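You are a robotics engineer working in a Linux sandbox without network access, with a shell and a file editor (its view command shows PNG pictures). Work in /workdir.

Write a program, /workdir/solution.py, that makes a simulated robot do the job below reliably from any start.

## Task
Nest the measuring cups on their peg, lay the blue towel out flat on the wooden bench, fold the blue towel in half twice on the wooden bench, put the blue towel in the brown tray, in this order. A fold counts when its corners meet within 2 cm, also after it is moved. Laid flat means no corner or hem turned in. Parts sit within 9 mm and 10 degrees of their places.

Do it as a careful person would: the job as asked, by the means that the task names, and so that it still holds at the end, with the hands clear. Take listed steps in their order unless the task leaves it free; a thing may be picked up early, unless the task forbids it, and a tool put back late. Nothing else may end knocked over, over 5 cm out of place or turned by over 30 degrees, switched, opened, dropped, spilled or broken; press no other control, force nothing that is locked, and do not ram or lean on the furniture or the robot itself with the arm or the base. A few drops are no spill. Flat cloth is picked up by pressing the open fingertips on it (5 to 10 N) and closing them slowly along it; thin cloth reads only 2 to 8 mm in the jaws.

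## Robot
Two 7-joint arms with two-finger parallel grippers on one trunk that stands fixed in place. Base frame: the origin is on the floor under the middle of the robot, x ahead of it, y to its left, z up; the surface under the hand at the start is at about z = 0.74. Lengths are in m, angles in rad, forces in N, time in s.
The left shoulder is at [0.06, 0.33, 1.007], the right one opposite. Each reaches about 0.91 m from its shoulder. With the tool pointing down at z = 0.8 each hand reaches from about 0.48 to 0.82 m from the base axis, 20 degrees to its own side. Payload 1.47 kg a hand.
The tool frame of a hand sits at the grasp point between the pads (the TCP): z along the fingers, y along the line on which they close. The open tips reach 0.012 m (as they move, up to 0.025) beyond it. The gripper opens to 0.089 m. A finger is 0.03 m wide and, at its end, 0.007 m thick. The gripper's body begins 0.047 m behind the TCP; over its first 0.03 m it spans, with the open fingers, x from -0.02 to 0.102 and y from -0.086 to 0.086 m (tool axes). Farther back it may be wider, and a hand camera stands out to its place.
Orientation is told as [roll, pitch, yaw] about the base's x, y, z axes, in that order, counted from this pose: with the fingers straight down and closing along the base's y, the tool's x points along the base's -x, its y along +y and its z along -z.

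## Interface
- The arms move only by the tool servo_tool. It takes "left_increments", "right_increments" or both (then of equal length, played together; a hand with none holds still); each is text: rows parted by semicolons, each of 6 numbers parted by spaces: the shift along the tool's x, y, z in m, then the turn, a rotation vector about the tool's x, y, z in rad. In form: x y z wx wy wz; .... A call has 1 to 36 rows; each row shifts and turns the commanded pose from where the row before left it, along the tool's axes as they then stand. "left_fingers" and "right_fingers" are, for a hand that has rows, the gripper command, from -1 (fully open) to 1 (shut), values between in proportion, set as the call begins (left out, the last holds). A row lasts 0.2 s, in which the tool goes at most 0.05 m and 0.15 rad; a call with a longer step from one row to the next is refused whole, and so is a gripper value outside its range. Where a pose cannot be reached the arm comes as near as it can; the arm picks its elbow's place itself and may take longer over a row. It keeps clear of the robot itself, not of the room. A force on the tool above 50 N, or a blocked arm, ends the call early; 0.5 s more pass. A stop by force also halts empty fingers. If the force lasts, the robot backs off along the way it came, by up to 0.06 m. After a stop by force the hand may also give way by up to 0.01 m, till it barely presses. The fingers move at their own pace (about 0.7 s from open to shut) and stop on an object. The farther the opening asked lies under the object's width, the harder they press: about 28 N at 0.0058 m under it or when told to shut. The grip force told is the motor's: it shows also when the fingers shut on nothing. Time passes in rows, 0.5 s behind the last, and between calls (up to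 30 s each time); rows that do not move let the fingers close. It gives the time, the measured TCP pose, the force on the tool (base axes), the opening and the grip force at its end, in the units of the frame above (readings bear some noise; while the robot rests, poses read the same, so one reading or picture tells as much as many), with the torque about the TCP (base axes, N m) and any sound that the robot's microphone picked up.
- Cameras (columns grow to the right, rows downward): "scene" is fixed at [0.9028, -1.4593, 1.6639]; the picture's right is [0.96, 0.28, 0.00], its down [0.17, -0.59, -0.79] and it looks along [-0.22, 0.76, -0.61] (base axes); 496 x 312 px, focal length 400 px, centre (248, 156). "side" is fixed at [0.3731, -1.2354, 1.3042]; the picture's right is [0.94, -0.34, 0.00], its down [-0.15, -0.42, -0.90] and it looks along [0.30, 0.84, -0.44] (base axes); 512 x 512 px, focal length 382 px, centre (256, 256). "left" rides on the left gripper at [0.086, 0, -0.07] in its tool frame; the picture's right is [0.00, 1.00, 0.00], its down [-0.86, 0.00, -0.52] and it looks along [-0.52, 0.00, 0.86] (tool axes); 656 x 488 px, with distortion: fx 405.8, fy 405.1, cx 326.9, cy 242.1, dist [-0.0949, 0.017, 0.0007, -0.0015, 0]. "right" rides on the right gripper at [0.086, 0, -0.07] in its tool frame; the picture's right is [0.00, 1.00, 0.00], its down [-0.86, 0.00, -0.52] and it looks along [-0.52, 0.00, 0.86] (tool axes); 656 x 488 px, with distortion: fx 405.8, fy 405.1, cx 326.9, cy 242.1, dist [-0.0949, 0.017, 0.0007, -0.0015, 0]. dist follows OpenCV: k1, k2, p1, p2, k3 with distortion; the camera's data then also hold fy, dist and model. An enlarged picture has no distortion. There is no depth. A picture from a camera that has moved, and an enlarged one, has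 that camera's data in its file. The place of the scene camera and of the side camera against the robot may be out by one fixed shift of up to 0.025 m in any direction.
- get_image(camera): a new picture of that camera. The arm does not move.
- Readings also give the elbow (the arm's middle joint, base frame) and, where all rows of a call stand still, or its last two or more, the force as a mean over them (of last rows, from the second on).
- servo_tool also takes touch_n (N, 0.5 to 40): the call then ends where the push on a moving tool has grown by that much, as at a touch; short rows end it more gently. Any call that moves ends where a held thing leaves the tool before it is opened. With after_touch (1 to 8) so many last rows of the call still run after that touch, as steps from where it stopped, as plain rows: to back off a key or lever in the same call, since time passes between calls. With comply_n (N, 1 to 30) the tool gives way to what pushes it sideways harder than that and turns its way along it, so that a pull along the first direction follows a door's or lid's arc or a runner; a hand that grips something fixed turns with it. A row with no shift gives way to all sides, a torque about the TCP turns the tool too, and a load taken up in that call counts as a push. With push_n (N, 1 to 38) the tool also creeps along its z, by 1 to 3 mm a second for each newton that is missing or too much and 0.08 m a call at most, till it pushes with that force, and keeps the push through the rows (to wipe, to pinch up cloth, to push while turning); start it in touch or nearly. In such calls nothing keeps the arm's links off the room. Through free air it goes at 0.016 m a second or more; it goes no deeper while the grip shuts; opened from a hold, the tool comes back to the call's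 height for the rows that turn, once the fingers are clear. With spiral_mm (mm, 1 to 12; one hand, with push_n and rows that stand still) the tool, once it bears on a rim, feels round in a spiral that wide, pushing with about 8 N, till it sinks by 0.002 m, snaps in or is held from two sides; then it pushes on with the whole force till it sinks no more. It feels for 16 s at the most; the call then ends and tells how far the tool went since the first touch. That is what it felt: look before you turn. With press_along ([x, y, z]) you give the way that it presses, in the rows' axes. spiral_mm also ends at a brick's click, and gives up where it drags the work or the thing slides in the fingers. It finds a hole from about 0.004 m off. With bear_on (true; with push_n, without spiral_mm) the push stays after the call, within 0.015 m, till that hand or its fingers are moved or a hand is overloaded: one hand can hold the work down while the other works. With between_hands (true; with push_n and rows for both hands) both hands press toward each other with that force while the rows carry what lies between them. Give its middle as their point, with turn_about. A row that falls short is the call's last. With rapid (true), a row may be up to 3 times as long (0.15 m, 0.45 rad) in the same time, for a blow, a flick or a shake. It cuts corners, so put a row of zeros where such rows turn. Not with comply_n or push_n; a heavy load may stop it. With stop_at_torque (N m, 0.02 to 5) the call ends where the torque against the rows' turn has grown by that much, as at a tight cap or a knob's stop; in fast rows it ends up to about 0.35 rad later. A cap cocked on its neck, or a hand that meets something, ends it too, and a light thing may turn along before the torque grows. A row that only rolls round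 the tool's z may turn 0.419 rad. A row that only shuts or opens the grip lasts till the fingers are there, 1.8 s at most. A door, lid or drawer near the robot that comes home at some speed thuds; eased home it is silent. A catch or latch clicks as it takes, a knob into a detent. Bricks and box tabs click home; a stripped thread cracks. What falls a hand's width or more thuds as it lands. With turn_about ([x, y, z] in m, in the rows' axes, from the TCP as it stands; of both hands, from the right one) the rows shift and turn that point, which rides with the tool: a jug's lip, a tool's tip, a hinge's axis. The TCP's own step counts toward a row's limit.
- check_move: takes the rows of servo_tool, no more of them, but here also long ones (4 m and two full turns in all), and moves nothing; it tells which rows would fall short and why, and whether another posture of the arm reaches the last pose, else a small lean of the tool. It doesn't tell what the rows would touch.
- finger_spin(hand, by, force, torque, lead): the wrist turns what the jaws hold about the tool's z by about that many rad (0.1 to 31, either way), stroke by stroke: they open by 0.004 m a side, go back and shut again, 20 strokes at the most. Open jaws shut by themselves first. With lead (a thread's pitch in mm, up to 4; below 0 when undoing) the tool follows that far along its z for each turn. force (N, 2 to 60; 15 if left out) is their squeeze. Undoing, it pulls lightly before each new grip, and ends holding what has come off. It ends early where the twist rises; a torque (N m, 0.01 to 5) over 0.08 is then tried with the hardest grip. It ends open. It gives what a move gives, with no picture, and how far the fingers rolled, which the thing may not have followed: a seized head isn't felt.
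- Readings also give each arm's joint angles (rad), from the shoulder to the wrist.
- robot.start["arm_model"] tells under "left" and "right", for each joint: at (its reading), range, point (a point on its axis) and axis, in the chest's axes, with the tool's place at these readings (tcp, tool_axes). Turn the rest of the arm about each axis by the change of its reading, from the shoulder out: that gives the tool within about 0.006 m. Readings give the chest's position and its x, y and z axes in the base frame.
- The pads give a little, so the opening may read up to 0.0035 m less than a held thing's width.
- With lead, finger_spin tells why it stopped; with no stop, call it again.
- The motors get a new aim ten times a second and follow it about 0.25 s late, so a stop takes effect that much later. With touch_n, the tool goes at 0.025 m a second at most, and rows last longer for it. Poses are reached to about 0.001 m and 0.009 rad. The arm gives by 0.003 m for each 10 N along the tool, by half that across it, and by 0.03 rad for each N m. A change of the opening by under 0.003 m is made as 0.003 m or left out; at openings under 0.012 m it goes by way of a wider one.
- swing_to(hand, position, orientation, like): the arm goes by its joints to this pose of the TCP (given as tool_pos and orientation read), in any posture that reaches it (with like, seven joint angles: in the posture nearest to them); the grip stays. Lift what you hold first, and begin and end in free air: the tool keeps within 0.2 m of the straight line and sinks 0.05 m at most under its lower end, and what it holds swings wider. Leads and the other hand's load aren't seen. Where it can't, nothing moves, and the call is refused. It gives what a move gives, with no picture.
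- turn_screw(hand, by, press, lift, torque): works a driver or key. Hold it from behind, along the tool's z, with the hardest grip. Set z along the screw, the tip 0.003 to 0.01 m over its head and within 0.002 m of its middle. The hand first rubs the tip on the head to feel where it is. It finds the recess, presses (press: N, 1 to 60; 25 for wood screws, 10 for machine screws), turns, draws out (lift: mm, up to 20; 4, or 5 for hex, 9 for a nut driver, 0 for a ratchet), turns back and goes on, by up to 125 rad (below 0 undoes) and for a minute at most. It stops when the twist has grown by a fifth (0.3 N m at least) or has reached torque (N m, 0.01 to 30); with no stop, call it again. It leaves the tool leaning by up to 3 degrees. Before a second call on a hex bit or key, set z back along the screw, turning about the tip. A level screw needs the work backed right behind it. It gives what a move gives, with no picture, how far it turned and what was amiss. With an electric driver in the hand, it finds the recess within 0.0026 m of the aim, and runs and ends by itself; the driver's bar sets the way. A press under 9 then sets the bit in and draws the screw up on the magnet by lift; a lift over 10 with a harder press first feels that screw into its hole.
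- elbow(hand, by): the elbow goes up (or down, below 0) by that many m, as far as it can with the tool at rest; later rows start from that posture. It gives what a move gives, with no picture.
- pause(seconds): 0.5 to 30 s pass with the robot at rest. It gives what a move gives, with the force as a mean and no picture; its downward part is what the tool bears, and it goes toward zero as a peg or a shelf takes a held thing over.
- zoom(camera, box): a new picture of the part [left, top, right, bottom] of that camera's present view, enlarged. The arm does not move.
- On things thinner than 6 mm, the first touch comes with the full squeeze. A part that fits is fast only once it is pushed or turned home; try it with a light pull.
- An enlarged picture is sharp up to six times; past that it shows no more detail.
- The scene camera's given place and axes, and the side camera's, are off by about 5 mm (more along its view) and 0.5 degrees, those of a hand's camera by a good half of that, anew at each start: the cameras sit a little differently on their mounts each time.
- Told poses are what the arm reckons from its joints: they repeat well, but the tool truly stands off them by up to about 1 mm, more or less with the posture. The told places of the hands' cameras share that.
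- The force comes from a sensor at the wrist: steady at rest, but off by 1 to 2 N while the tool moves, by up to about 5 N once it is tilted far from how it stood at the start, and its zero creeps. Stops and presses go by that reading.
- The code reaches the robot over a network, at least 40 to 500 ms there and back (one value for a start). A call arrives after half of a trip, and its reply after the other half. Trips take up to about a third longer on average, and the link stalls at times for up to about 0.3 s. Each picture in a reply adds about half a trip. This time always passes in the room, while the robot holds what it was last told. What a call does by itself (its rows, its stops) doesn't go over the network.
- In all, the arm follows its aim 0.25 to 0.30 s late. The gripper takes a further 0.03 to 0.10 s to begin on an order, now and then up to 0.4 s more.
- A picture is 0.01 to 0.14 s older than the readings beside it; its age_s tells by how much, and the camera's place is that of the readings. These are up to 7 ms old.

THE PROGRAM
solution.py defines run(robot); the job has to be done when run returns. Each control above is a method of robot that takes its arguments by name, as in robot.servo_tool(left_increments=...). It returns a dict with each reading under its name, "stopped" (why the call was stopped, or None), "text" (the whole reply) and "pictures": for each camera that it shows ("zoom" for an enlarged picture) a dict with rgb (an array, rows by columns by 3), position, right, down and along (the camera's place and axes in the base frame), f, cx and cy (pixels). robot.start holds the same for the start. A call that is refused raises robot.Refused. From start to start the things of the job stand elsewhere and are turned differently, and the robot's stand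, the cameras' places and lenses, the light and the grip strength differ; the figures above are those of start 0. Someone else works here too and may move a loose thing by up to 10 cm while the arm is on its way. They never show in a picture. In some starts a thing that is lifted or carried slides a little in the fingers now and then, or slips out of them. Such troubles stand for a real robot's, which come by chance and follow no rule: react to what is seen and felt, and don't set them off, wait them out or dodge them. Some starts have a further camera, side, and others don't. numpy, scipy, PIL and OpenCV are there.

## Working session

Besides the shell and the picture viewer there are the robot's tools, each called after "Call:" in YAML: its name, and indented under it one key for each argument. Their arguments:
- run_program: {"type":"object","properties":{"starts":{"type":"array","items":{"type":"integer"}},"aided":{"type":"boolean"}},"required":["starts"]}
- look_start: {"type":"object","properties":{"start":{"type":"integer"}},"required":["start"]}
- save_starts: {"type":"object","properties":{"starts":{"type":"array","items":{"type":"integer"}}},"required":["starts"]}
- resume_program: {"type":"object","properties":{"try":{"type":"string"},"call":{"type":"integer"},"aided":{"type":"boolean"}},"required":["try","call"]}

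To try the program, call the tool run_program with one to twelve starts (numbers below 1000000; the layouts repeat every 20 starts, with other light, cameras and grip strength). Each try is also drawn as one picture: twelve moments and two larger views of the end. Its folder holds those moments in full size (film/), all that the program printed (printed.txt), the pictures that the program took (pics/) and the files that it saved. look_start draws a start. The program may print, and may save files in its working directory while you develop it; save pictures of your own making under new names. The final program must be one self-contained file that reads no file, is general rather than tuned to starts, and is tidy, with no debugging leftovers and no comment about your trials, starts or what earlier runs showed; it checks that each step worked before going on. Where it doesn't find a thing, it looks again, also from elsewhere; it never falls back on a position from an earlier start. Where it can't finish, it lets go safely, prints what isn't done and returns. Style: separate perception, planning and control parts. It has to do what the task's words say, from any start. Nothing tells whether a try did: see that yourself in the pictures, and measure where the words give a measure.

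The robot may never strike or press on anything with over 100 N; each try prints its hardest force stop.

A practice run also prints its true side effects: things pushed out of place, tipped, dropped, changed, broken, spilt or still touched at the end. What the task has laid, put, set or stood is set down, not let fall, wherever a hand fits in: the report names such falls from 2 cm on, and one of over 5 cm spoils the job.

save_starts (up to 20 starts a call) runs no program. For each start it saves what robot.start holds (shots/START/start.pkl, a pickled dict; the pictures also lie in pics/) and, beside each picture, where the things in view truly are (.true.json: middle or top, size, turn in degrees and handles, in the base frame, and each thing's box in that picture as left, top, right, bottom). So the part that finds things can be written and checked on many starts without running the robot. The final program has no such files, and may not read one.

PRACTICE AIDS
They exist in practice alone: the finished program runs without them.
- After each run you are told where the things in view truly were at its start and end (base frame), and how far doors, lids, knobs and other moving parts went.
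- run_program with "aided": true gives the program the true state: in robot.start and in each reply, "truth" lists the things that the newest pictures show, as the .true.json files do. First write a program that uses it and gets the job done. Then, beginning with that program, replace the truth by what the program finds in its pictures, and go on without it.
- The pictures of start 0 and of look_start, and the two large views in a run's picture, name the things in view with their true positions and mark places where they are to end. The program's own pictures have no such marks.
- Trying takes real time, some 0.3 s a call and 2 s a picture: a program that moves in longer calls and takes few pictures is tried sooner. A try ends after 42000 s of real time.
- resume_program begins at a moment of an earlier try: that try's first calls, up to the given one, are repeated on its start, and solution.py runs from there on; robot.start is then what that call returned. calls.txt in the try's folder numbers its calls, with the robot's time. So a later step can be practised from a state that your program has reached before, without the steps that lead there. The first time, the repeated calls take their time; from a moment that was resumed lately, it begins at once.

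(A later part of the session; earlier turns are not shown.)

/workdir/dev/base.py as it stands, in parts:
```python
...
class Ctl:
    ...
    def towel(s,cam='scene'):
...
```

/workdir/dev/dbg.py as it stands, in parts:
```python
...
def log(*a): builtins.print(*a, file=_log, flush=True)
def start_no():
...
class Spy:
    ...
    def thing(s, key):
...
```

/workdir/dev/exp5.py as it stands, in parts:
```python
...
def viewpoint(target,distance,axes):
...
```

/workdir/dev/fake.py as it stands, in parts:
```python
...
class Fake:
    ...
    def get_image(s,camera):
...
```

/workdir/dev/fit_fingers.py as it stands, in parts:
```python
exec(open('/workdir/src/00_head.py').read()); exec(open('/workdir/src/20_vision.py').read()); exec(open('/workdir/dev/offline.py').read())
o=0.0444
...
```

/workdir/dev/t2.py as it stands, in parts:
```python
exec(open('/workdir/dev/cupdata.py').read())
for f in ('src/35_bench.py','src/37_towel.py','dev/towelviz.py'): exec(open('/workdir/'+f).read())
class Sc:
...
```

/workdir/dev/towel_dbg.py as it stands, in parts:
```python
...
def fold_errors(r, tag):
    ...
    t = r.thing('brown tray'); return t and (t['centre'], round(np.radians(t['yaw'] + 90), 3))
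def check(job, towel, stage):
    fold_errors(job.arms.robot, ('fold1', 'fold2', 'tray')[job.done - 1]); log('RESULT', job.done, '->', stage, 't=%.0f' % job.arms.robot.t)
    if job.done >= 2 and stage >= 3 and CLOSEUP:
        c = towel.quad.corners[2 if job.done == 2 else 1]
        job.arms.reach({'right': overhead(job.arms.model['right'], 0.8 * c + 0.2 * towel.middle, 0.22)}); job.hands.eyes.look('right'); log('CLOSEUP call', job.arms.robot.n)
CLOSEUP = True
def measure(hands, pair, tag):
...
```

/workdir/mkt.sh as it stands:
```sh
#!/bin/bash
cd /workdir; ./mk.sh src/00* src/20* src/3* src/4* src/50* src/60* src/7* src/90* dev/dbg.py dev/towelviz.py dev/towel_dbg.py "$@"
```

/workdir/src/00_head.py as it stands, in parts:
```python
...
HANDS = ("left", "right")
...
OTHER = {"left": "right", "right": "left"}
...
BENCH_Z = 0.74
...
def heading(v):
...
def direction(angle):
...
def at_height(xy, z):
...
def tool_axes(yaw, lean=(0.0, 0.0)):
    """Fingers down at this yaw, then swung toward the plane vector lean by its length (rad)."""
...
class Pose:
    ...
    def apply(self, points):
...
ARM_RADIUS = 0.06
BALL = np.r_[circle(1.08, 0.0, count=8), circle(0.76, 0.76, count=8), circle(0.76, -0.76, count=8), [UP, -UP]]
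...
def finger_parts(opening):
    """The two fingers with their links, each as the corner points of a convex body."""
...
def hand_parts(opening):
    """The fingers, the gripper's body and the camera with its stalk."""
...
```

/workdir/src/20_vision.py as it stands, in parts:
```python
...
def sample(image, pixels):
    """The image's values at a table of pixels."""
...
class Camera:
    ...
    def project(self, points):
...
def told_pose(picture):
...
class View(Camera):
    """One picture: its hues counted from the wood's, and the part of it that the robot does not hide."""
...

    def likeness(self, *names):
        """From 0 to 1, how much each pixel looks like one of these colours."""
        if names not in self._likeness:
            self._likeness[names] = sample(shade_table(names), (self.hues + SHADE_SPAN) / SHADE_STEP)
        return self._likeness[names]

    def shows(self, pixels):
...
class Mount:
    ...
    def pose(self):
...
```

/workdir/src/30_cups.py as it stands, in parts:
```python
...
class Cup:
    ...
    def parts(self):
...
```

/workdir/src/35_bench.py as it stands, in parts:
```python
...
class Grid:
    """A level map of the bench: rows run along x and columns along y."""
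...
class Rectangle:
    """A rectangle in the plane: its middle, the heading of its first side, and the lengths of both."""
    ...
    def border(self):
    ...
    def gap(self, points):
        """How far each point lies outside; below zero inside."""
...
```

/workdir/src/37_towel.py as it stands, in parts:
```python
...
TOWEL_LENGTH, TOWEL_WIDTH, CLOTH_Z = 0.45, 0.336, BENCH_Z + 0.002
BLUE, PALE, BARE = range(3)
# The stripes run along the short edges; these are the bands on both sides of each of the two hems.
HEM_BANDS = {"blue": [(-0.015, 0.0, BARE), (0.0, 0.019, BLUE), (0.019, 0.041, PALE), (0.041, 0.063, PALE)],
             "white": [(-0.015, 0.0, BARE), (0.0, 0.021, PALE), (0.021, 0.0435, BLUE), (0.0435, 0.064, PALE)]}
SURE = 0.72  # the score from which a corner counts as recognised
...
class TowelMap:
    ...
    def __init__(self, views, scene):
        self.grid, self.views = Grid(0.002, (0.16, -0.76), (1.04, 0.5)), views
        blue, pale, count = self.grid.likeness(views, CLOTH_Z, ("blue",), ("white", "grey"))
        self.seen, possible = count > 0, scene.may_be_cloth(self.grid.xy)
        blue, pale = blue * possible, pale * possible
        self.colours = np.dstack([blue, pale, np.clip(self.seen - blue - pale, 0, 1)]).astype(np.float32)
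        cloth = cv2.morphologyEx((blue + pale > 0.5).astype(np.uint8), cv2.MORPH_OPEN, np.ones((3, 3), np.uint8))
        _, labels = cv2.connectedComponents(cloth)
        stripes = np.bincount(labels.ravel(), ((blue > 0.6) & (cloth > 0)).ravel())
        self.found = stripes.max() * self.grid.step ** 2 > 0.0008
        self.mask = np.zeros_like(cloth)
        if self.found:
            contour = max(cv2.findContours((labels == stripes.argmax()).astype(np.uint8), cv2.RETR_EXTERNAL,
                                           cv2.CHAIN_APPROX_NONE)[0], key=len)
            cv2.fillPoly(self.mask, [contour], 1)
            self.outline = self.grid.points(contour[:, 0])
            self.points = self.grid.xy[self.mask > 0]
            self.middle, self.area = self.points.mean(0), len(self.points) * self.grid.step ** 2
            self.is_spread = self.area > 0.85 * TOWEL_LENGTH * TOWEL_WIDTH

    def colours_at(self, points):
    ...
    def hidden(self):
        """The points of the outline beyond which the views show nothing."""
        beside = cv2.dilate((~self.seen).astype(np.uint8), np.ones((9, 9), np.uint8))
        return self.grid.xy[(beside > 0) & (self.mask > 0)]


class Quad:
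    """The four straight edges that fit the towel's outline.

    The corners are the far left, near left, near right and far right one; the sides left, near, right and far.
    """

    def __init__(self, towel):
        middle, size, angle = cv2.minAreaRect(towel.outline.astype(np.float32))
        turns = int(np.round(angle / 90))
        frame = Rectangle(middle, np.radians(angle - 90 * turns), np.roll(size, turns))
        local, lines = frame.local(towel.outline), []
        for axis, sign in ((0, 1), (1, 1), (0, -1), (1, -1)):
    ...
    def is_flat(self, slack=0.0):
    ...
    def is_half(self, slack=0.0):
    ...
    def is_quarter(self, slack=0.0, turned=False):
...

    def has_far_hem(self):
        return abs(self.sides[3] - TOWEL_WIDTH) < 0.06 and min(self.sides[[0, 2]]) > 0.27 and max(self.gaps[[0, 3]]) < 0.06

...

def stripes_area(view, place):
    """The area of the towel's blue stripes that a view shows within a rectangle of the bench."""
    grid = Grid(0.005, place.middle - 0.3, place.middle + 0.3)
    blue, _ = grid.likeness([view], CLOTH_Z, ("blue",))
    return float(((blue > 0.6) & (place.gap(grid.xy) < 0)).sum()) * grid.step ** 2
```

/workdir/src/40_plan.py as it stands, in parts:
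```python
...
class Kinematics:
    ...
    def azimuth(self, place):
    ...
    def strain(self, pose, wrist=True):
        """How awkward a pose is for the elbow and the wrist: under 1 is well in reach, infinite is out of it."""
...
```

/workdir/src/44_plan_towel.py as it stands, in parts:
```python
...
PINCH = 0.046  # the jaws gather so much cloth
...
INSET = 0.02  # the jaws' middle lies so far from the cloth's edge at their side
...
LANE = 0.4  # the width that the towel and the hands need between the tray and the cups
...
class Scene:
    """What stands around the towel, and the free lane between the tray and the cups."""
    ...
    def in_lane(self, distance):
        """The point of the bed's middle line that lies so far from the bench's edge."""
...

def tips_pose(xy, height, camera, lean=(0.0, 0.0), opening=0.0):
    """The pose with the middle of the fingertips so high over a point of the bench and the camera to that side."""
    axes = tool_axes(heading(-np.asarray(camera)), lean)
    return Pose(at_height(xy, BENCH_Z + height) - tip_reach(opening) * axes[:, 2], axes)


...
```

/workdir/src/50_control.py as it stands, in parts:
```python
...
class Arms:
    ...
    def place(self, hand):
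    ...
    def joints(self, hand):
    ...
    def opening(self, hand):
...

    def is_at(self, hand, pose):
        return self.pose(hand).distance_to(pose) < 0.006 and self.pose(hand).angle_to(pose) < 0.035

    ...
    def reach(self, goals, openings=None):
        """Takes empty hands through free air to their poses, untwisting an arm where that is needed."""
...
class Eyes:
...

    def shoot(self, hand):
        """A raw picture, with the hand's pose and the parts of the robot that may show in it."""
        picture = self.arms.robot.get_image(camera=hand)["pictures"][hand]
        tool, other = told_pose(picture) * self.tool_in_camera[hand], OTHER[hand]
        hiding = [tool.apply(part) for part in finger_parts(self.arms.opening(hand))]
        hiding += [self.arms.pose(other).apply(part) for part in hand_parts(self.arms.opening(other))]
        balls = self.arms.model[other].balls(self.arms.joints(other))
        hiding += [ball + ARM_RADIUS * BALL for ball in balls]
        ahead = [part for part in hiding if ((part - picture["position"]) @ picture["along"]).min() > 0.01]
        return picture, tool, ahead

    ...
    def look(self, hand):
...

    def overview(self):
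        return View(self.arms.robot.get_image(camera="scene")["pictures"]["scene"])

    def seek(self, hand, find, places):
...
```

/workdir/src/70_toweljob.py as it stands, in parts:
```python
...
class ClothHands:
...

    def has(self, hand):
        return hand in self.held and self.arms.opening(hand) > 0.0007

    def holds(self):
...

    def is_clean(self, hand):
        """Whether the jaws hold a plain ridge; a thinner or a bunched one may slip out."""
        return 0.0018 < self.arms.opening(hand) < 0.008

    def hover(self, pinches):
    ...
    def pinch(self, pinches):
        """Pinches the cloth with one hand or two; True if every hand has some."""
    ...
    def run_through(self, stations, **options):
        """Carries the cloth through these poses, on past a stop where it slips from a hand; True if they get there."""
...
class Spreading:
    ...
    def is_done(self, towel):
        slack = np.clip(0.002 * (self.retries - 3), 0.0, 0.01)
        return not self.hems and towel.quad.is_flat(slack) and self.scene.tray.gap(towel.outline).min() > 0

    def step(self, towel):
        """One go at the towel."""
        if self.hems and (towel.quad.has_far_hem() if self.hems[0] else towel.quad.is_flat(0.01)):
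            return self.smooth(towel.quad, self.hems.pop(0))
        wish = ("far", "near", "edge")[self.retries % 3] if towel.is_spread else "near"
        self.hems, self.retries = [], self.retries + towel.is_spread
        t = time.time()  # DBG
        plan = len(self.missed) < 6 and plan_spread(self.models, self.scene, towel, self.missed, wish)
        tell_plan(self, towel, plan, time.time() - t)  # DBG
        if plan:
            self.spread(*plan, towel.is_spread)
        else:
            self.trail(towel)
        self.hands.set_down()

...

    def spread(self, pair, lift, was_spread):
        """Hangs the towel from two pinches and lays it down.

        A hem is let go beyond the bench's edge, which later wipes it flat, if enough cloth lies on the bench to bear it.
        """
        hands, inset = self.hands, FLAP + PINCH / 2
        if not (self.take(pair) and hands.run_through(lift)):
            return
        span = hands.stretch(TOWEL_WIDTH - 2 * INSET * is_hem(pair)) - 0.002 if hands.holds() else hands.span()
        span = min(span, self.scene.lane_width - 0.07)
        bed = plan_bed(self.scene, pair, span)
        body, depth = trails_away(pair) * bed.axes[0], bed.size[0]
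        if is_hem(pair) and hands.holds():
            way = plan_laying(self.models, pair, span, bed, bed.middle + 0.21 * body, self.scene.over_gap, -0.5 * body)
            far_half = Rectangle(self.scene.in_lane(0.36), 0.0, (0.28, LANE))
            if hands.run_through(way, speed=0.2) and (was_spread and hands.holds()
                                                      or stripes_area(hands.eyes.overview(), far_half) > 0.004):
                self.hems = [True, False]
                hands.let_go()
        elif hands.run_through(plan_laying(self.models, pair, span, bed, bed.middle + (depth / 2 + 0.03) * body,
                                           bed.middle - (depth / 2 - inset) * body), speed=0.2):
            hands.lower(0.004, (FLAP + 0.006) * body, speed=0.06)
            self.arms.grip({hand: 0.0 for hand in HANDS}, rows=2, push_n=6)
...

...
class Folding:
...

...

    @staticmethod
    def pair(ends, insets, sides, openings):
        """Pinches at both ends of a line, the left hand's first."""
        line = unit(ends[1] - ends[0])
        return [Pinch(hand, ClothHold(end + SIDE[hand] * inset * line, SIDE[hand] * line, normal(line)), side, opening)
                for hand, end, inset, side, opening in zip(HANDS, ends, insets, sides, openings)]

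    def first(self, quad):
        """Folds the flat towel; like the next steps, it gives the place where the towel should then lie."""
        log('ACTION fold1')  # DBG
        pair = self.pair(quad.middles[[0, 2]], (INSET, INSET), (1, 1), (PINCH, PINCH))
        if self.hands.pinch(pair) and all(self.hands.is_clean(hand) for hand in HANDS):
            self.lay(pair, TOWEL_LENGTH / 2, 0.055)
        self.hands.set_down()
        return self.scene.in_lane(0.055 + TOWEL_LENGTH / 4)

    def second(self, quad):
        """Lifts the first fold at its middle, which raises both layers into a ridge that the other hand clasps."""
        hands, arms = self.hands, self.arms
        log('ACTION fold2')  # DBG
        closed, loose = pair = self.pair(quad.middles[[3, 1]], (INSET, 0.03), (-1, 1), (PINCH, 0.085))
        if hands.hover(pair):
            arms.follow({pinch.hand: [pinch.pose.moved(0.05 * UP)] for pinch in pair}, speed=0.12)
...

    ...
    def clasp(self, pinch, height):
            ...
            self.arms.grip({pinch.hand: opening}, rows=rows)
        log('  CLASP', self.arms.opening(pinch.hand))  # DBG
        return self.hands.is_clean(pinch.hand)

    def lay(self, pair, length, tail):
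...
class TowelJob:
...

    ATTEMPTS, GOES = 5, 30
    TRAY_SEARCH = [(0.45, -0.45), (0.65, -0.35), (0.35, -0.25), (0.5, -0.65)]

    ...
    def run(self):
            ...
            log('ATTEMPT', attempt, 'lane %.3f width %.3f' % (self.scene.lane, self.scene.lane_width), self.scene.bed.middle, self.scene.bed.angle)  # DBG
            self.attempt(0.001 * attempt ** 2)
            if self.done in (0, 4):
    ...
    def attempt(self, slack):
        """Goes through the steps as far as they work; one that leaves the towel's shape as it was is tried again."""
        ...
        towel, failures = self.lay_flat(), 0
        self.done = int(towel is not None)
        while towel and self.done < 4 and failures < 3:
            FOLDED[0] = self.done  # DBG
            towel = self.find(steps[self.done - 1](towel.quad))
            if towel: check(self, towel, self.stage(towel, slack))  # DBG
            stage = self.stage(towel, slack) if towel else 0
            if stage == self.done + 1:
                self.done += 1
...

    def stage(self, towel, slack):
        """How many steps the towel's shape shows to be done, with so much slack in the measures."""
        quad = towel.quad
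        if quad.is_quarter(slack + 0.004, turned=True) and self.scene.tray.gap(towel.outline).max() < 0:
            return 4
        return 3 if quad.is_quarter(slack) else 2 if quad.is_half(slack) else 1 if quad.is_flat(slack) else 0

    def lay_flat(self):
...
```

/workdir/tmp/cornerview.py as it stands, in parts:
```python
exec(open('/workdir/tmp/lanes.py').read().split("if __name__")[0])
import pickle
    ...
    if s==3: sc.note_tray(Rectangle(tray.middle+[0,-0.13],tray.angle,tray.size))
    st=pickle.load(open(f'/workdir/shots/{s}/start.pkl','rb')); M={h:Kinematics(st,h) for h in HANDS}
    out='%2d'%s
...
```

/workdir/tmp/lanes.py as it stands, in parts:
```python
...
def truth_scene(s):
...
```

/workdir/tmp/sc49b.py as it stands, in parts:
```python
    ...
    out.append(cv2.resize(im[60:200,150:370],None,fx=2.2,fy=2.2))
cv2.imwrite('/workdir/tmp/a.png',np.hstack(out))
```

```bash
cd /workdir; cat src/60_cupjob.py; cat src/42_plan_cups.py
```

```text
# ----------------------------------------------------------------------------
# Control: the cups
# ----------------------------------------------------------------------------
class CupJob:
    """Finds the cups and sets them one by one into the biggest, their holes over its peg."""

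    HAND = "left"
    SEARCH = [(0.7, 0.25), (0.5, 0.1), (0.42, 0.3), (0.55, 0.45)]

    def __init__(self, arms, eyes, views):
        self.arms, self.eyes, self.model = arms, eyes, arms.model[self.HAND]
        found = [cup for cup in (find_cup(name, views) for name in CUP_RADIUS) if cup]
        if found:
            refine_mount(eyes.mounts[self.HAND], views, found)
        self.cups = {name: find_cup(name, views) for name in CUP_RADIUS}
        self.board = find_board(views)
        self.nested = {}  # the poses of the cups in the nest, in the frame of the biggest
        self.held, self.hold, self.first_hold, self.held_parts = None, None, None, []

    def run(self):
        """True once all the cups are nested."""
        done = all(any(self.nest(name) for _ in range(6)) for name in INNER_CUPS)
        self.rise()
        return done

    def nest(self, name):
        if not ((self.cups[PEG_CUP] or self.locate(PEG_CUP)) and self.locate(name)):
            return False
        cup = self.cups[name]
        if np.linalg.norm((cup.pose.place - self.cups[PEG_CUP].pose.place)[:2]) < 0.02 and self.check(name):
            return True
        if cup.tilt > LYING:
            self.stand_up(name)
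            return False
        hold = self.choose(name, handle_holds(name), self.seat(name))
        if hold is None:
            self.move_clear(name, [*rim_holds(name), *handle_holds(name), *body_holds(name)])
        if hold is None or not self.pick(name, hold):
            return False
        if self.insert(name):
            return self.check(name)
        self.set_down(name)
        return False

    def seat(self, name):
        return seat_of(name, self.cups[PEG_CUP], [Pose(), *self.nested.values()][-1])

    def others(self, name):
        return [cup for cup in self.cups.values() if cup and cup.name != name]

    # Looking

    def rise(self):
        low = CARRY_Z + 0.04 - self.arms.place(self.HAND)[2]
        if low > 0.002:
            self.arms.shift({self.HAND: low * UP}, speed=0.12)

    def look_from(self, pose):
        self.rise()
        if self.hold:
            self.arms.travel({self.HAND: pose})
        else:
            self.arms.reach({self.HAND: pose}, {self.HAND: FULL_OPENING})
        view = self.eyes.look(self.HAND)
        view.hide([view.tool.apply(part) for part in self.held_parts if self.hold])
        return view

    def close_up(self, cup):
        middle, along = cup.pose.apply([0.025, 0, 0]), heading(cup.pose.axes[:, 0])
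        around = min((wrap(along + half - self.model.azimuth(middle)) for half in (0, np.pi)), key=abs)
        return self.look_from(plan_view(self.model, middle, 0.25, around))

    def note(self, cup):
        """Keeps a cup's pose. The nest goes with the biggest cup, whose sightings are averaged while they agree."""
        old, self.cups[cup.name] = self.cups[cup.name], cup
        if cup.name == PEG_CUP:
            if old and old.pose.distance_to(cup.pose) < 0.002 and old.pose.angle_to(cup.pose) < 0.025:
                cup.pose = old.pose.toward(cup.pose, 0.5)
            self.cups.update({name: Cup(name, cup.pose * local) for name, local in self.nested.items()})

    def refit(self, name, view):
        """Fits a cup where it was last seen; False if the view does not show it there."""
        if name == PEG_CUP:
            cup = fit_peg_cup(self.cups[name].pose, view, [self.cups[inner] for inner in self.nested])
        else:
            cup = fit_cup(name, self.cups[name].pose, [view])
        log('  refit', name, report(self.arms.robot, cup))
        if cup.share > SEEN:
            self.note(cup)
        return cup.share > SEEN

    def search(self, name):
        """Looks for a cup from higher up, first where it was last seen and then all about; the nest by its top cup."""
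        top, local = [(name, Pose()), *(self.nested.items() if name == PEG_CUP else [])][-1]
        views = []
        for place in [cup.pose.place for cup in [self.cups[name]] if cup] + self.SEARCH:
            views.append(self.look_from(plan_view(self.model, at_height(place, BENCH_Z), 0.45, lean=0.37)))
            cup = find_cup(top, views[-2:])
            log('  search', top, cup and report(self.arms.robot, cup))
            if cup:
                self.note(Cup(name, cup.pose * local.inverse(), cup.share))
                return True
        return False

    def locate(self, name):
        """Sees a cup from close by; False if it is nowhere to be found."""
        for _ in range(3):
            if self.cups[name] and self.refit(name, self.close_up(self.cups[name])):
                return True
            if not self.search(name):
                break
        return False

    def see_held(self, name):
        """Finds how the cup now lies in the fingers; gives the view with that cup hidden, or None if it is lost."""
        if not self.holds():
            return None
        view = self.eyes.look(self.HAND)
        tool = view.tool
        cup = max((fit_held_cup(name, tool * hold.tool.inverse(), view) for hold in (self.first_hold, self.hold)),
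                  key=lambda fit: min(fit.share, 0.7))
        log('  held', name, 'change', (cup.pose.inverse() * tool).offset_from(self.hold.tool) * 1000, report(self.arms.robot, cup))
        if cup.share > SEEN:
            self.hold = Hold(cup.pose.inverse() * tool, self.hold.width)
        self.held_parts = [self.hold.tool.inverse().apply(part) for part in cup_parts(name)]
        view.hide(cup.parts())
        self.cups[name] = Cup(name, Pose(at_height(cup.pose.place, BENCH_Z + CUP_HEIGHT + 0.006), cup.pose.axes))
        return view

    def check(self, name):
        """Looks whether a cup sits in its place in the nest."""
        view = self.close_up(self.cups[PEG_CUP])
        cup = fit_cup(name, self.seat(name), [view], (5, 3), NEAR, nested=True)
        peg_cup = fit_peg_cup(self.cups[PEG_CUP].pose, view, [cup] + [self.cups[inner] for inner in self.nested])
        log('  check', report(self.arms.robot, peg_cup), '\n       ', report(self.arms.robot, cup), '\n        local', (peg_cup.pose.inverse() * cup.pose).offset_from(Pose()) * 1000, is_seated(cup, peg_cup), peg_shows(view, peg_cup))
        if peg_cup.share < SEEN:
            self.locate(PEG_CUP)
        if peg_cup.share < SEEN or not (is_seated(cup, peg_cup) and peg_shows(view, peg_cup)):
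            return False
        self.nested[name] = peg_cup.pose.inverse() * cup.pose
        self.note(peg_cup)
        return True

    # Handling

    def holds(self):
        if self.hold and abs(self.arms.opening(self.HAND) - self.hold.width) > min(0.005, 0.8 * self.hold.width):
            self.let_go()
        return self.hold is not None

    def let_go(self, by=0.012):
        self.arms.grip({self.HAND: self.hold.width + by})
        self.hold = None

    def stand_up(self, name):
        """Takes a cup that lies on its side across its body and sets it down upright."""
        middle = self.cups[name].pose.apply([0.02, 0, -CUP_HEIGHT / 2])
        views = [self.look_from(plan_view(self.model, middle, 0.28, around)) for around in (-1.6, 0.0, 1.6)]
        self.cups[name] = fit_cup(name, self.cups[name].pose, views, (16, 12, 8, 5, 3))
        log('  lying', report(self.arms.robot, self.cups[name]))
        self.move_clear(name, body_holds(name))

    def move_clear(self, name, holds):
        """Takes a cup by the best of these holds and stands it where its handle is free."""
        hold = self.choose(name, holds)
        if hold and self.pick(name, hold):
            self.set_down(name)

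    def choose(self, name, holds, goal=None):
        hold = plan_hold(self.model, self.cups[name], holds, self.others(name), self.board, goal)
        log('  hold', hold and (hold.tool.place, hold.tool.axes[:, 0], hold.tool.axes[:, 2], self.model.posture(self.cups[name].pose * hold.tool)))
        return hold

    def pick(self, name, hold):
        """Takes a cup and lifts it; True if it is in the hand."""
        before = self.cups[name].pose * hold.tool * APPROACH
        if not self.arms.reach({self.HAND: Pose(at_height(before.place, max(before.place[2], CARRY_Z + 0.03)), before.axes)}, {self.HAND: hold.opening}):
            return False
        self.arms.move(self.HAND, before)
        cup = self.cups[name]
        if cup.tilt < LYING:
            cup = fit_cup(name, cup.pose, [self.eyes.look(self.HAND)], (16, 10, 6, 3), NEAR)
        log('  pregrasp', name, report(self.arms.robot, cup))
        if cup.share < SEEN or cup.pose.distance_to(self.cups[name].pose) > 0.008:
            return False
        tool = cup.pose * hold.tool
        self.arms.follow({self.HAND: [tool * Pose([0, 0, -0.03]), tool]}, speed=0.05, touch_n=4)
        if self.arms.pose(self.HAND).distance_to(tool) > 0.005:
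            self.arms.move(self.HAND, before)
            return False
        self.arms.grip({self.HAND: hold.width - 0.008})
        self.held, self.hold, self.first_hold = name, hold, hold
        if self.holds():
            self.arms.follow({self.HAND: plan_lift(cup, hold, self.others(name), self.board)}, speed=0.08)
        return self.holds()

    def insert(self, name):
        """Carries the cup in the hand to the nest and lets it go just over its seat."""
        def tool_at(height):
            return self.seat(name) * Pose(height * UP) * self.hold.tool

        clear = CUP_HEIGHT + 0.004
        for _ in range(4):
            view = self.see_held(name)
            if view is None:
                return False
            aim = plan_aim(self.model, view, tool_at(clear), self.cups[PEG_CUP])
            self.arms.travel({self.HAND: aim}, speed=0.2)
            view = self.see_held(name)
            if view is None:
                return False
            if not self.refit(PEG_CUP, view):
                self.search(PEG_CUP)
                continue
            self.arms.follow({self.HAND: [tool_at(clear + 0.025), tool_at(clear)]}, speed=0.12)
            if self.see_held(name) is None:
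                return False
            down = tool_at(release_height(self.hold))
            if self.arms.follow({self.HAND: [tool_at(clear), tool_at(0.025)]}, speed=0.03, touch_n=2.5):
                self.arms.move(self.HAND, down, speed=0.03, touch_n=2.5)
            if self.holds() and self.arms.pose(self.HAND).distance_to(down) > 0.005:
                self.arms.shift({self.HAND: 0.06 * UP}, speed=0.08)
                continue
            if self.hold:
                self.let_go()
            self.cups[name] = Cup(name, self.seat(name))
            return True
        return False

    def set_down(self, name):
        """Stands the cup in the hand, if there is one, on a free part of the board."""
        if self.see_held(name) is None:
            return
        pose = self.board and plan_set_down(self.model, name, self.hold, self.others(name), self.board)
        tool = pose * self.hold.tool if pose else self.arms.pose(self.HAND).moved(-0.1 * UP)
        self.arms.shift({self.HAND: 0.04 * UP})
        self.arms.travel({self.HAND: tool.moved(0.11 * UP)}, speed=0.2)
        self.arms.follow({self.HAND: [tool.moved(0.02 * UP), tool.moved(-0.002 * UP)]}, touch_n=2)
        if self.holds():
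            self.cups[name] = Cup(name, self.arms.pose(self.HAND) * self.hold.tool.inverse())
            self.let_go(SLACK_OPENING)
            self.arms.move(self.HAND, self.arms.pose(self.HAND) * Pose([0, 0, -0.06]), speed=0.08)


# ----------------------------------------------------------------------------
# Planning: cups
# ----------------------------------------------------------------------------
NEST_STEP = 0.005
CARRY_Z = BENCH_Z + BOARD_THICK + CUP_HEIGHT + PEG_HEIGHT + 0.01
SLACK_OPENING = 0.022
APPROACH = Pose([0, 0, -0.05])
LYING = 0.9  # the tilt from which a cup has to be stood up first


def box_gap(points, low, high):
    beyond = np.maximum(np.subtract(low, points), np.subtract(points, high))
    return np.linalg.norm(np.maximum(beyond, 0), axis=-1) + np.minimum(beyond.max(-1), 0)


def cup_gap(cup, points, handle=True):
    """How far each point lies from a cup, its body taken as solid."""
    local = cup.pose.inverse().apply(points)
    radial = np.c_[np.hypot(local[:, 0], local[:, 1]), local[:, 2]]
    gaps = box_gap(radial, (-1, -CUP_HEIGHT), (CUP_RADIUS[cup.name], 0))
    for part in cup_parts(cup.name)[1:] if handle else []:
        gaps = np.minimum(gaps, box_gap(local, part.min(0), part.max(0)))
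    return gaps


def room_at(points, cups, board):
    """The least gap between these points and the bench, the board and the cups."""
    gaps = [points[:, 2] - BENCH_Z] + [cup_gap(cup, points) for cup in cups]
    if board is not None:
        gaps.append(np.maximum(board.gap(points), points[:, 2] - BENCH_Z - BOARD_THICK))
    return min(gap.min() for gap in gaps)


def filled(parts):
    """Points all over and through these convex bodies."""
    shares = np.linspace(0, 1, 6)[:, None, None, None]
    return np.unique(np.concatenate([(shares * part[:, None] + (1 - shares) * part[None]).reshape(-1, 3)
                                     for part in parts]).round(4), axis=0)


@lru_cache(maxsize=None)
def hand_points(opening):
    return filled(hand_parts(opening))


class Hold:
    """A way to hold a cup: the tool's pose in the cup's frame, and the width between the pads."""

    def __init__(self, tool, width):
        self.tool, self.width = tool, width
        self.opening = min(width + SLACK_OPENING, FULL_OPENING)


def handle_holds(name):
    """Holds on the edges of a cup's handle, each with its drawback."""
    for along in np.linspace(CUP_RADIUS[name] + 0.021, 0.082, 4):
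        for yaw in (0.0, np.pi):
            for pitch in (0.0, 0.2, -0.2, 0.4, -0.4, 0.6, -0.6):
                for depth in (0.009, 0.0065):
                    axes = tool_axes(yaw, (pitch, 0.0))
                    tips = np.array([along, 0.0, 0.008 * abs(pitch) - depth])
                    yield (Hold(Pose(tips - tip_reach(0.02) * axes[:, 2], axes), 2 * HANDLE_HALF),
                           1.5 * abs(pitch) + 200 * (0.009 - depth) + 4 * abs(along - 0.068) + 0.15 * (yaw > 0))


def rim_holds(name):
    """Holds on a cup's wall, with one finger inside, each with its drawback."""
    radius = CUP_RADIUS[name]
    width = 0.002 + 0.012 ** 2 / (2 * radius)
    for around in np.radians(np.arange(60, 301, 20)):
        for half in (0.0, np.pi):
            axes = tool_axes(around + np.pi / 2 + half)
            tips = at_height((radius - width / 2) * direction(around), -0.016)
            yield Hold(Pose(tips - tip_reach(width) * axes[:, 2], axes), width), 0.0


def body_holds(name):
    """Holds across a cup's body that slant in past its mouth, each with its drawback."""
    width = 2 * CUP_RADIUS[name]
    for around in np.radians(np.arange(0, 360, 10)):
        for slant in (0.6, 0.8, 1.0, -0.6, -0.8, -1.0):
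            for depth, past in ((0.016, 0.010), (0.022, 0.010), (0.022, 0.005), (0.027, 0.005)):
                axes = turn([0, 0, around]) @ tool_axes(0.0, (slant, 0.0))
                tips = np.array([0.0, 0.0, -depth]) + past * axes[:, 2]
                yield Hold(Pose(tips - tip_reach(width) * axes[:, 2], axes), width), abs(abs(slant) - 0.75) + 60 * (0.01 - past)


def plan_hold(model, cup, holds, others, board, goal=None):
    """The best of the holds that has room and is in reach, also with the cup at its goal; or None."""
    rated = []
    for hold, drawback in holds:
        points = (cup.pose * hold.tool).apply(hand_points(hold.opening))
        room = room_at(points, others, board)
        if hold.width > HANDLE_HALF:
            room = min(room, cup_gap(cup, points, hold.width > 0.03).min() + 0.002)
        if room > 0.0005:
            rated.append((drawback + 150 * max(0.006 - room, 0), hold))
    best, least = None, np.inf
    for drawback, hold in sorted(rated, key=lambda entry: entry[0]):
        if drawback >= least:
            break
        tools = [pose * hold.tool for pose in (cup.pose, goal or cup.pose)]
        strain = max(model.strain(tool) for tool in tools + [tools[0] * APPROACH, tools[0].moved(0.09 * UP)])
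        cost = drawback + 0.2 * strain + 5 * max(strain - 1.03, 0)
        if cost < least:
            best, least = hold, cost
    return best


def plan_lift(cup, hold, others, board):
    """The tool's way up to carrying height; where there is room it leads in over the board at once."""
    points = np.concatenate(cup.parts() + [(cup.pose * hold.tool).apply(hand_points(hold.opening))])
    rise, first = (CARRY_Z - points[:, 2].min()) * UP, 0.016 * UP
    inward = at_height(board.middle - cup.pose.place[:2], 0.0) if board else np.zeros(3)
    ways = [(first + share * inward, rise + share * inward) for share in (0.4, 0.3, 0.2, 0.1)]
    for low, high in ways:
        if all(room_at(points + first + share * (low - first), others, None) > 0.008 for share in (0.3, 0.6, 1.0)):
            return [(cup.pose * hold.tool).moved(by) for by in (first, low, high)]
    return [(cup.pose * hold.tool).moved(rise)]


def plan_set_down(model, name, hold, others, board):
    """A pose in which a held cup can be stood on a free part of the board, or None."""
    points = np.concatenate(cup_parts(name) + [hold.tool.apply(hand_points(hold.opening))])
    spans = board.size / 2 - CUP_RADIUS[name] - 0.01
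    spots = board.at(box(np.linspace(-spans[0], spans[0], 7), np.linspace(-spans[1], spans[1], 4), (0,))[:, :2])
    best, least = None, 1.2
    for spot in spots:
        outward = model.azimuth(spot) - heading(hold.tool.axes[:, 2])
        for yaw in outward + np.arange(0, 6, np.pi / 3):
            pose = Pose(at_height(spot, BENCH_Z + BOARD_THICK + CUP_HEIGHT), turn([0, 0, yaw]))
            cramped = 20 * max(0.04 - min([1.0] + [cup_gap(cup, pose.apply(points)).min() for cup in others]), 0)
            if cramped < min(0.7, least) and (cost := cramped + model.strain(pose * hold.tool)) < least:
                best, least = pose, cost
    return best


def seat_of(name, peg_cup, under):
    """Where a cup belongs: its hole round the peg and its body in the cup under it, given in the biggest's frame."""
    peg = np.array([HOLE_X, 0.0, 0.0])
    twist = Pose(peg, turn([0, 0, 0.4 * heading(peg - under.place)])) * Pose(-peg)
    return peg_cup.pose * Pose(UP * NEST_STEP * (INNER_CUPS.index(name) + 1)) * twist


def is_seated(cup, peg_cup):
    """Whether a cup lies level in the nest, as deep as it belongs and with the peg through its hole."""
    local = peg_cup.pose.inverse() * cup.pose
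    hole, depth = local.apply([HOLE_X, 0, 0]), NEST_STEP * (INNER_CUPS.index(cup.name) + 1)
    return (cup.share > SEEN and np.hypot(hole[0] - HOLE_X, hole[1]) < 0.0045 and np.hypot(*local.place[:2]) < 0.008
            and abs(local.place[2] - depth) < 0.005 and abs(hole[2] - depth) < 0.005)


def plan_aim(model, view, over, peg_cup):
    """A pose near the one over the nest from which the camera sees the nest past the cup in the hand.

    The view is any in which that cup is hidden.
    """
    body, peg = (peg_cup.pose.apply(part) for part in cup_parts(PEG_CUP, True))
    rated = []
    for offset in box(np.arange(-0.12, 0.13, 0.03), np.arange(-0.12, 0.13, 0.03), (0.04, 0.07)):
        pose = over.moved(offset)
        seen = [view.shows(view.project((view.tool * pose.inverse()).apply(part))).mean() for part in (body, peg)]
        rated.append((seen[0] + seen[1] ** 4 - 1.5 * np.linalg.norm(offset), pose))
    limit = max(1.0, model.strain(over))
    return next((pose for _, pose in sorted(rated, key=lambda entry: -entry[0]) if model.strain(pose) <= limit), over)


def release_height(hold):
    """How far over its seat a cup is let go, so that the fingertips stay above the handle under it."""
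    lowest = min(hold.tool.apply(part)[:, 2].min() for part in finger_parts(hold.width))
    return max(-lowest - NEST_STEP, 0.0) + 0.0005
```

```bash
cd /workdir; grep -n "PEG_HEIGHT =\|CUP_HEIGHT\b.*=\|BOARD_THICK.*=" src/30_cups.py | head -3
python3 - <<'EOF'
import re
def sub(path, old, new, count=1):
    s = open(path).read()
    assert s.count(old) >= 1, (path, old)
    assert count != 1 or s.count(old) == 1, (path, old, s.count(old))
    open(path, 'w').write(s.replace(old, new))

# --- vision
sub('src/20_vision.py', '''    def likeness(self, *names):
        """From 0 to 1, how much each''', '''    def take_as_wood(self, points):
        """Counts the hues from those at these bare points of the bench."""
        self.hues -= np.median(sample(self.hues, self.project(points)[None])[0], 0)
        self._likeness = {}

    def likeness(self, *names):
        """From 0 to 1, how much each''')

# --- towel perception
sub('src/37_towel.py', '''BLUE, PALE, BARE = range(3)
''', '''BLUE, PALE, BARE = range(3)
CLOTH_SHADES = {BLUE: ("blue",), PALE: ("white", "grey")}
ANY_CLOTH = CLOTH_SHADES[BLUE] + CLOTH_SHADES[PALE]
''')
sub('src/37_towel.py', '''self.grid.likeness(views, CLOTH_Z, ("blue",), ("white", "grey"))''', '''self.grid.likeness(views, CLOTH_Z, *CLOTH_SHADES.values())''')
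sub('src/37_towel.py', '''        return self.grid.xy[(beside > 0) & (self.mask > 0)]
''', '''        return self.grid.xy[(beside > 0) & (self.mask > 0)]

    def near_hem(self):
        """The shades of the flat towel's near hem."""
        corners = self.quad.corners
        colours = self.colours_at(np.linspace(*(0.98 * corners[[1, 2]] + 0.02 * corners[[0, 3]]), 30)).mean(0)
        return CLOTH_SHADES[BLUE if colours[BLUE] > colours[PALE] else PALE]

    def tray_around(self):
        """The share of the outline beyond which the tray shows."""
        brown, _ = self.grid.likeness(self.views, CLOTH_Z, ("brown",))
        inner, outer = (cv2.dilate(self.mask, np.ones((size, size), np.uint8)) for size in (5, 9))
        return float((brown[outer > inner] > 0.5).mean())
''')
sub('src/37_towel.py', '''    def has_far_hem(self):''', '''    def shortfall(self, k, views, shades):
        """By how much, up to 0.03 m, cloth of these shades stays short of a corner in the views."""
        corner = self.corners[k]
        grid, edges = Grid(0.001, corner - 0.04, corner + 0.04), self.corners[[k - 1, (k + 1) % 4]] - corner
        inside = np.all((grid.xy - corner) @ edges.T > -0.004 * np.linalg.norm(edges, axis=1), axis=-1)
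        own = (grid.likeness(views, CLOTH_Z, shades)[0] > 0.5) & inside
        patches = cv2.morphologyEx(own.astype(np.uint8), cv2.MORPH_OPEN, np.ones((7, 7), np.uint8))
        return float(np.linalg.norm(grid.xy[patches > 0] - corner, axis=1).min(initial=0.03))

    def has_far_hem(self):''')
s = open('src/37_towel.py').read()
s = s[:s.index('def stripes_area')] + '''def cloth_share(view, place):
    """The share of a rectangle of the bench in which a view shows the towel."""
    grid = Grid(0.005, place.middle - 0.2, place.middle + 0.2)
    cloth, count = grid.likeness([view], CLOTH_Z, ANY_CLOTH)
    shown = (place.gap(grid.xy) < 0) & (count > 0)
    return (cloth[shown] > 0.5).sum() / max(shown.sum(), 1)
'''
open('src/37_towel.py', 'w').write(s)

# --- planning
sub('src/44_plan_towel.py', '''def tips_pose(xy,''', '''def sidelong(model, corner):
    """A viewpoint beside a corner of the flat towel, from which a tip that stands up leaves a gap."""
    inward, outward = np.array([0.0, -model.side]), direction(model.azimuth(corner))
    poses = [viewpoint(tool_axes(heading(inward), 0.2 * inward + lean * outward), at_height(corner, BENCH_Z), 0.32)
             for lean in (0.0, 0.1, -0.1, 0.2, -0.2)]
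    return min(poses, key=lambda pose: max(model.strain(pose), 0.95))


def tips_pose(xy,''')

# --- control
sub('src/50_control.py', '''    def shoot(self, hand):
        """A raw picture, with the hand's pose and the parts of the robot that may show in it."""
        picture = self.arms.robot.get_image(camera=hand)["pictures"][hand]
        tool, other = told_pose(picture) * self.tool_in_camera[hand], OTHER[hand]
        hiding = [tool.apply(part) for part in finger_parts(self.arms.opening(hand))]
        hiding += [self.arms.pose(other).apply(part) for part in hand_parts(self.arms.opening(other))]
        balls = self.arms.model[other].balls(self.arms.joints(other))
        hiding += [ball + ARM_RADIUS * BALL for ball in balls]
''', '''    def shoot(self, hand):
        """A raw picture, with the hand's pose and the parts of the robot that may show in it."""
        picture = self.arms.robot.get_image(camera=hand)["pictures"][hand]
        tool = told_pose(picture) * self.tool_in_camera[hand]
        hiding = [tool.apply(part) for part in finger_parts(self.arms.opening(hand))] + self.arms.parts(OTHER[hand])
''')
sub('src/50_control.py', '''    def is_at(self, hand, pose):''', '''    def parts(self, hand):
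        """The hand and its arm as convex bodies."""
        return ([self.pose(hand).apply(part) for part in hand_parts(self.opening(hand))]
                + [ball + ARM_RADIUS * BALL for ball in self.model[hand].balls(self.joints(hand))])

    def is_at(self, hand, pose):''')
sub('src/50_control.py', '''    def overview(self):
        return View(self.arms.robot.get_image(camera="scene")["pictures"]["scene"])
''', '''    def overview(self, bare):
        """A view from the fixed camera; bare is a rectangle of the bench on which nothing lies."""
        picture = self.arms.robot.get_image(camera="scene")["pictures"]["scene"]
        view = View(picture, hiding=self.arms.parts("left") + self.arms.parts("right"))
        view.take_as_wood(np.array([at_height(point, BENCH_Z) for point in bare.border()]))
        return view
''')

J = 'src/70_toweljob.py'
sub(J, '''    def has(self, hand):''', '''    def curls(self, quad):
        """For the near and then the far corners of the flat towel, how much of the tip is raised or turned in."""
        curls = []
        for ends in ((1, 2), (0, 3)):
            self.arms.reach({hand: sidelong(self.models[hand], quad.corners[k]) for hand, k in zip(HANDS, ends)})
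            curls += [quad.shortfall(k, [self.eyes.look(hand)], ANY_CLOTH) for hand, k in zip(HANDS, ends)]
        tell_curls(self, quad, curls)  # DBG
        return curls

    def lane_is_covered(self):
        """Whether the fixed camera shows the towel lying well up the lane."""
        view = self.eyes.overview(Rectangle(self.scene.in_lane(0.54), 0.0, (0.1, 0.2)))
        return cloth_share(view, Rectangle(self.scene.in_lane(0.24), 0.0, (0.08, 0.22))) > 0.5

    def has(self, hand):''')
sub(J, '''    def is_clean(self, hand):
        """Whether the jaws hold a plain ridge; a thinner or a bunched one may slip out."""
        return 0.0018 < self.arms.opening(hand) < 0.008
''', '''    def is_clean(self, hand, thickest=0.008):
        """Whether the jaws hold a plain ridge; a thinner or a bunched one may slip out."""
        return 0.0018 < self.arms.opening(hand) < thickest
''')
sub(J, '''        slack = np.clip(0.002 * (self.retries - 3), 0.0, 0.01)
        return not self.hems and towel.quad.is_flat(slack) and self.scene.tray.gap(towel.outline).min() > 0
''', '''        """Whether the towel lies flat and free; the measures are eased a little after several retries."""
        slack = max(0.002 * (self.retries - 3), 0.0)
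        return (not self.hems and towel.quad.is_flat(min(slack, 0.01)) and self.scene.tray.gap(towel.outline).min() > 0
                and max(self.hands.curls(towel.quad)) < 0.015 + slack)
''')
sub(J, '''self.spread(*plan, towel.is_spread)''', '''self.spread(*plan, towel.area > 0.62 * TOWEL_LENGTH * TOWEL_WIDTH)''')
sub(J, '''def spread(self, pair, lift, was_spread):''', '''def spread(self, pair, lift, was_open):''')
sub(J, '''            far_half = Rectangle(self.scene.in_lane(0.36), 0.0, (0.28, LANE))
            if hands.run_through(way, speed=0.2) and (was_spread and hands.holds()
                                                      or stripes_area(hands.eyes.overview(), far_half) > 0.004):
                self.hems = [True, False]
''', '''            if hands.run_through(way, speed=0.2) and (was_open and hands.holds() or hands.lane_is_covered()):
                tell_cover(hands, was_open)  # DBG
                self.hems = [True, False]
''')
sub(J, '''        closed, loose = pair = self.pair(quad.middles[[3, 1]], (INSET, 0.03), (-1, 1), (PINCH, 0.085))
''', '''        closed, loose = pair = self.pair(quad.middles[[3, 1]] + [0.0, 0.0015], (INSET, 0.03), (-1, 1), (PINCH, 0.085))
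''')
sub(J, '''        log('  CLASP', self.arms.opening(pinch.hand))  # DBG
        return self.hands.is_clean(pinch.hand)
''', '''        log('  CLASP', self.arms.opening(pinch.hand))  # DBG
        return self.hands.is_clean(pinch.hand, 0.0062)
''')
sub(J, '''ATTEMPTS, GOES = 5, 30''', '''ATTEMPTS, GOES = 6, 30''')
sub(J, '''self.attempt(0.001 * attempt ** 2)''', '''self.attempt(0.001 * attempt)''')
sub(J, '''        self.done = int(towel is not None)
        while towel''', '''        self.done = int(towel is not None)
        top_hem = towel and towel.near_hem()
        while towel''')
sub(J, '''            if towel: check(self, towel, self.stage(towel, slack))  # DBG
            stage = self.stage(towel, slack) if towel else 0
''', '''            if towel: check(self, towel, top_hem, self.stage(towel, top_hem, slack))  # DBG
            stage = self.stage(towel, top_hem, slack) if towel else 0
            stage = forced(self, stage, slack)  # DBG
''')
sub(J, '''    def stage(self, towel, slack):
        """How many steps the towel's shape shows to be done, with so much slack in the measures."""
        quad = towel.quad
        if quad.is_quarter(slack + 0.004, turned=True) and self.scene.tray.gap(towel.outline).max() < 0:
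            return 4
        return 3 if quad.is_quarter(slack) else 2 if quad.is_half(slack) else 1 if quad.is_flat(slack) else 0
''', '''    @staticmethod
    def stage(towel, top_hem, slack):
        """How many steps the towel's shape shows to be done, with so much slack in the measures.

        The hems differ in colour, so the top layer's shows whether its corners meet those under it.
        """
        def meet(corners, within):
            return max(quad.shortfall(k, towel.views, top_hem) for k in corners) < within + slack

        quad = towel.quad
        if quad.is_quarter(slack + 0.004, turned=True) and meet([1], 0.018) and towel.tray_around() > 0.8:
            return 4
        if quad.is_quarter(slack) and meet([2], 0.015):
            return 3
        if quad.is_half(slack) and meet([1, 2], 0.015):
            return 2
        return int(quad.is_flat(slack))
''')

D = 'dev/towel_dbg.py'
sub(D, '''def check(job, towel, stage):
    fold_errors(job.arms.robot, ('fold1', 'fold2', 'tray')[job.done - 1]); log('RESULT', job.done, '->', stage, 't=%.0f' % job.arms.robot.t)
''', '''def tell_curls(hands, quad, curls):
    r = hands.arms.robot; t = r.thing('towel'); out = ''
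    if t:
        K = np.array(t['own_corners'])
        for k, c in zip((1, 2, 0, 3), curls):
            i = np.linalg.norm(K[:, :2] - quad.corners[k], axis=1).argmin(); inward = np.sign(quad.corners.mean(0) - quad.corners[k])
            out += ' | q%d #%d side %.0f top %.0f true %s' % (k, i, c * 1000, quad.gaps[k] * 1000, np.round(np.r_[(K[i, :2] - quad.corners[k]) * inward, K[i, 2] - 0.741] * 1000).astype(int).tolist())
    log('  CURLS', np.round(np.array(curls) * 1000).astype(int).tolist(), 'call', r.n, out)
def tell_cover(hands, was_open):
    view = hands.eyes.overview(Rectangle(hands.scene.in_lane(0.54), 0.0, (0.1, 0.2)))
    log('  COVER %.2f' % cloth_share(view, Rectangle(hands.scene.in_lane(0.24), 0.0, (0.08, 0.22))), was_open, 'call', hands.arms.robot.n)
FORCE = {}
def forced(job, stage, slack):
    if slack == 0 and FORCE.get(start_no()) == stage:
        log('ACTION FORCED redo'); return 0
    return stage
def check(job, towel, top_hem, stage):
    fold_errors(job.arms.robot, ('fold1', 'fold2', 'tray')[job.done - 1])
    log('RESULT', job.done, '->', stage, 't=%.0f' % job.arms.robot.t, top_hem[0], 'short', [round(1000 * towel.quad.shortfall(k, towel.views, top_hem)) for k in ([1, 2], [2], [1])[job.done - 1]], 'tray %.2f' % towel.tray_around())
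''')
sub(D, 'CLOSEUP = True', 'CLOSEUP = False')
EOF
echo 'FORCE.update({52: 2, 53: 2, 54: 3, 55: 3, 56: 4, 57: 4})' > dev/force.py
./mkt.sh dev/force.py; cat tmp/lanes.py | head -30; cat dev/offline.py; ls shots/49 shots/49/pics
```

```text
8:CUP_HEIGHT = 0.040
11:PEG_RADIUS, PEG_HEIGHT = 0.004, 0.024
12:BOARD_THICK = 0.012
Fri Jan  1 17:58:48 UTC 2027
import os; os.chdir('/workdir/tmp')
exec(open('/workdir/solution.py').read())
import json,glob
def truth_scene(s):
    T=json.load(open(sorted(glob.glob(f'/workdir/shots/{s}/pics/*scene.true.json'))[0]))
    T=T if isinstance(T,list) else T.get('things',T); d={t['name']:t for t in T}
    tr=d['linen tray']; b=d['cup board']; c=d['teal measuring cup']; be=d['wooden bench']
    tray=Rectangle(tr['top'],np.radians(tr['yaw']+90),TRAY_SIZE); board=Rectangle(b['centre'],np.radians(b['yaw']+90),BOARD_SIZE)
    yaw=np.radians(c['yaw']-90); p=np.array(c['centre'][:2])-direction(yaw)*(HANDLE_END-CUP_RADIUS['teal'])/2
    cup=Cup('teal',Pose(at_height(p,BENCH_Z+BOARD_THICK+CUP_HEIGHT),turn(yaw*UP)))
    return be['top'][0]-be['size'][1]/2-0.009,tray,board,cup
if __name__=='__main__':
  for s in range(20):
    edge,tray,board,cup=truth_scene(s); sc=Scene(edge,tray,board,[cup])
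    P=np.concatenate(cup.parts())
    print(s,'edge %.3f traytop %.3f board %.3f cup %.3f width %.3f'%(edge,tray.corners()[:,1].max(),board.corners()[:,1].min(),P[:,1].min(),min(board.corners()[:,1].min(),P[:,1].min())-tray.corners()[:,1].max()),'bed',sc.bed.middle,'%.2f'%sc.bed.angle,'room %.3f'%sc.bed.gap(sc.obstacles).min(), 'tray', tray.middle, '%.0f'%np.degrees(tray.angle))
import sys; sys.path.insert(0,"/workdir")
from tools_sheet import sheet
import json, glob, pickle
np.set_printoptions(precision=3, suppress=True, linewidth=200)
def load_pic(f):
    d=json.load(open(f[:-4]+'.json')); d['rgb']=cv2.imread(f)[:,:,::-1].copy(); return d
def ortho(v,x0=0.2,x1=0.9,y0=-0.5,y1=0.25,res=0.001,z=0.741):
    X,Y=np.meshgrid(np.arange(x0,x1,res),np.arange(y0,y1,res),indexing='ij')
    uv=v.project(np.stack([X,Y,np.full_like(X,z)],-1)).astype(np.float32)
    return cv2.remap(v.rgb,uv[...,0],uv[...,1],cv2.INTER_CUBIC)
shots/49:
pics
start.pkl

shots/49/pics:
000_left.json
000_left.png
000_left.true.json
000_right.json
000_right.png
000_right.true.json
000_scene.json
000_scene.png
000_scene.true.json
000_side.json
000_side.png
000_side.true.json
```

```bash
cd /workdir; cat > tmp/cover.py <<'EOF'
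exec(open('/workdir/tmp/lanes.py').read().split("if __name__")[0])
import pickle
ims=[]
for s in list(range(20))+[49]:
    edge,tray,board,cup=truth_scene(s); sc=Scene(edge,tray,board,[cup])
    st=pickle.load(open(f'/workdir/shots/{s}/start.pkl','rb'))
    v=View(st['pictures']['scene']); bare=Rectangle(sc.in_lane(0.58),0.0,(0.06,0.2))
    v.take_as_wood(np.array([at_height(p,BENCH_Z) for p in bare.border()]))
    L=v.likeness(*ANY_CLOTH); im=st['pictures']['scene']['rgb'][...,::-1].copy()
    m=np.dstack([L*255]*3).astype(np.uint8)
    for r,c in ((Rectangle(sc.in_lane(0.54),0.0,(0.1,0.2)),(0,0,255)),(Rectangle(sc.in_lane(0.24),0.0,(0.08,0.22)),(0,255,0))):
        cv2.polylines(im,[v.project(np.array([at_height(p,BENCH_Z) for p in r.corners()])).round().astype(np.int32)],True,c)
    c=v.project(at_height(sc.in_lane(0.3),BENCH_Z)).astype(int); sl=np.s_[c[1]-60:c[1]+60,c[0]-100:c[0]+100]
    t=np.hstack([im[sl],m[sl]]); cv2.putText(t,str(s),(3,12),0,0.4,(0,255,255)); ims.append(t)
ims+= [ims[0]*0]*3
cv2.imwrite('/workdir/tmp/a.png',np.vstack([np.hstack(ims[i:i+4]) for i in range(0,24,4)]))
EOF
python3 tmp/cover.py
```

```text
(no output)
```

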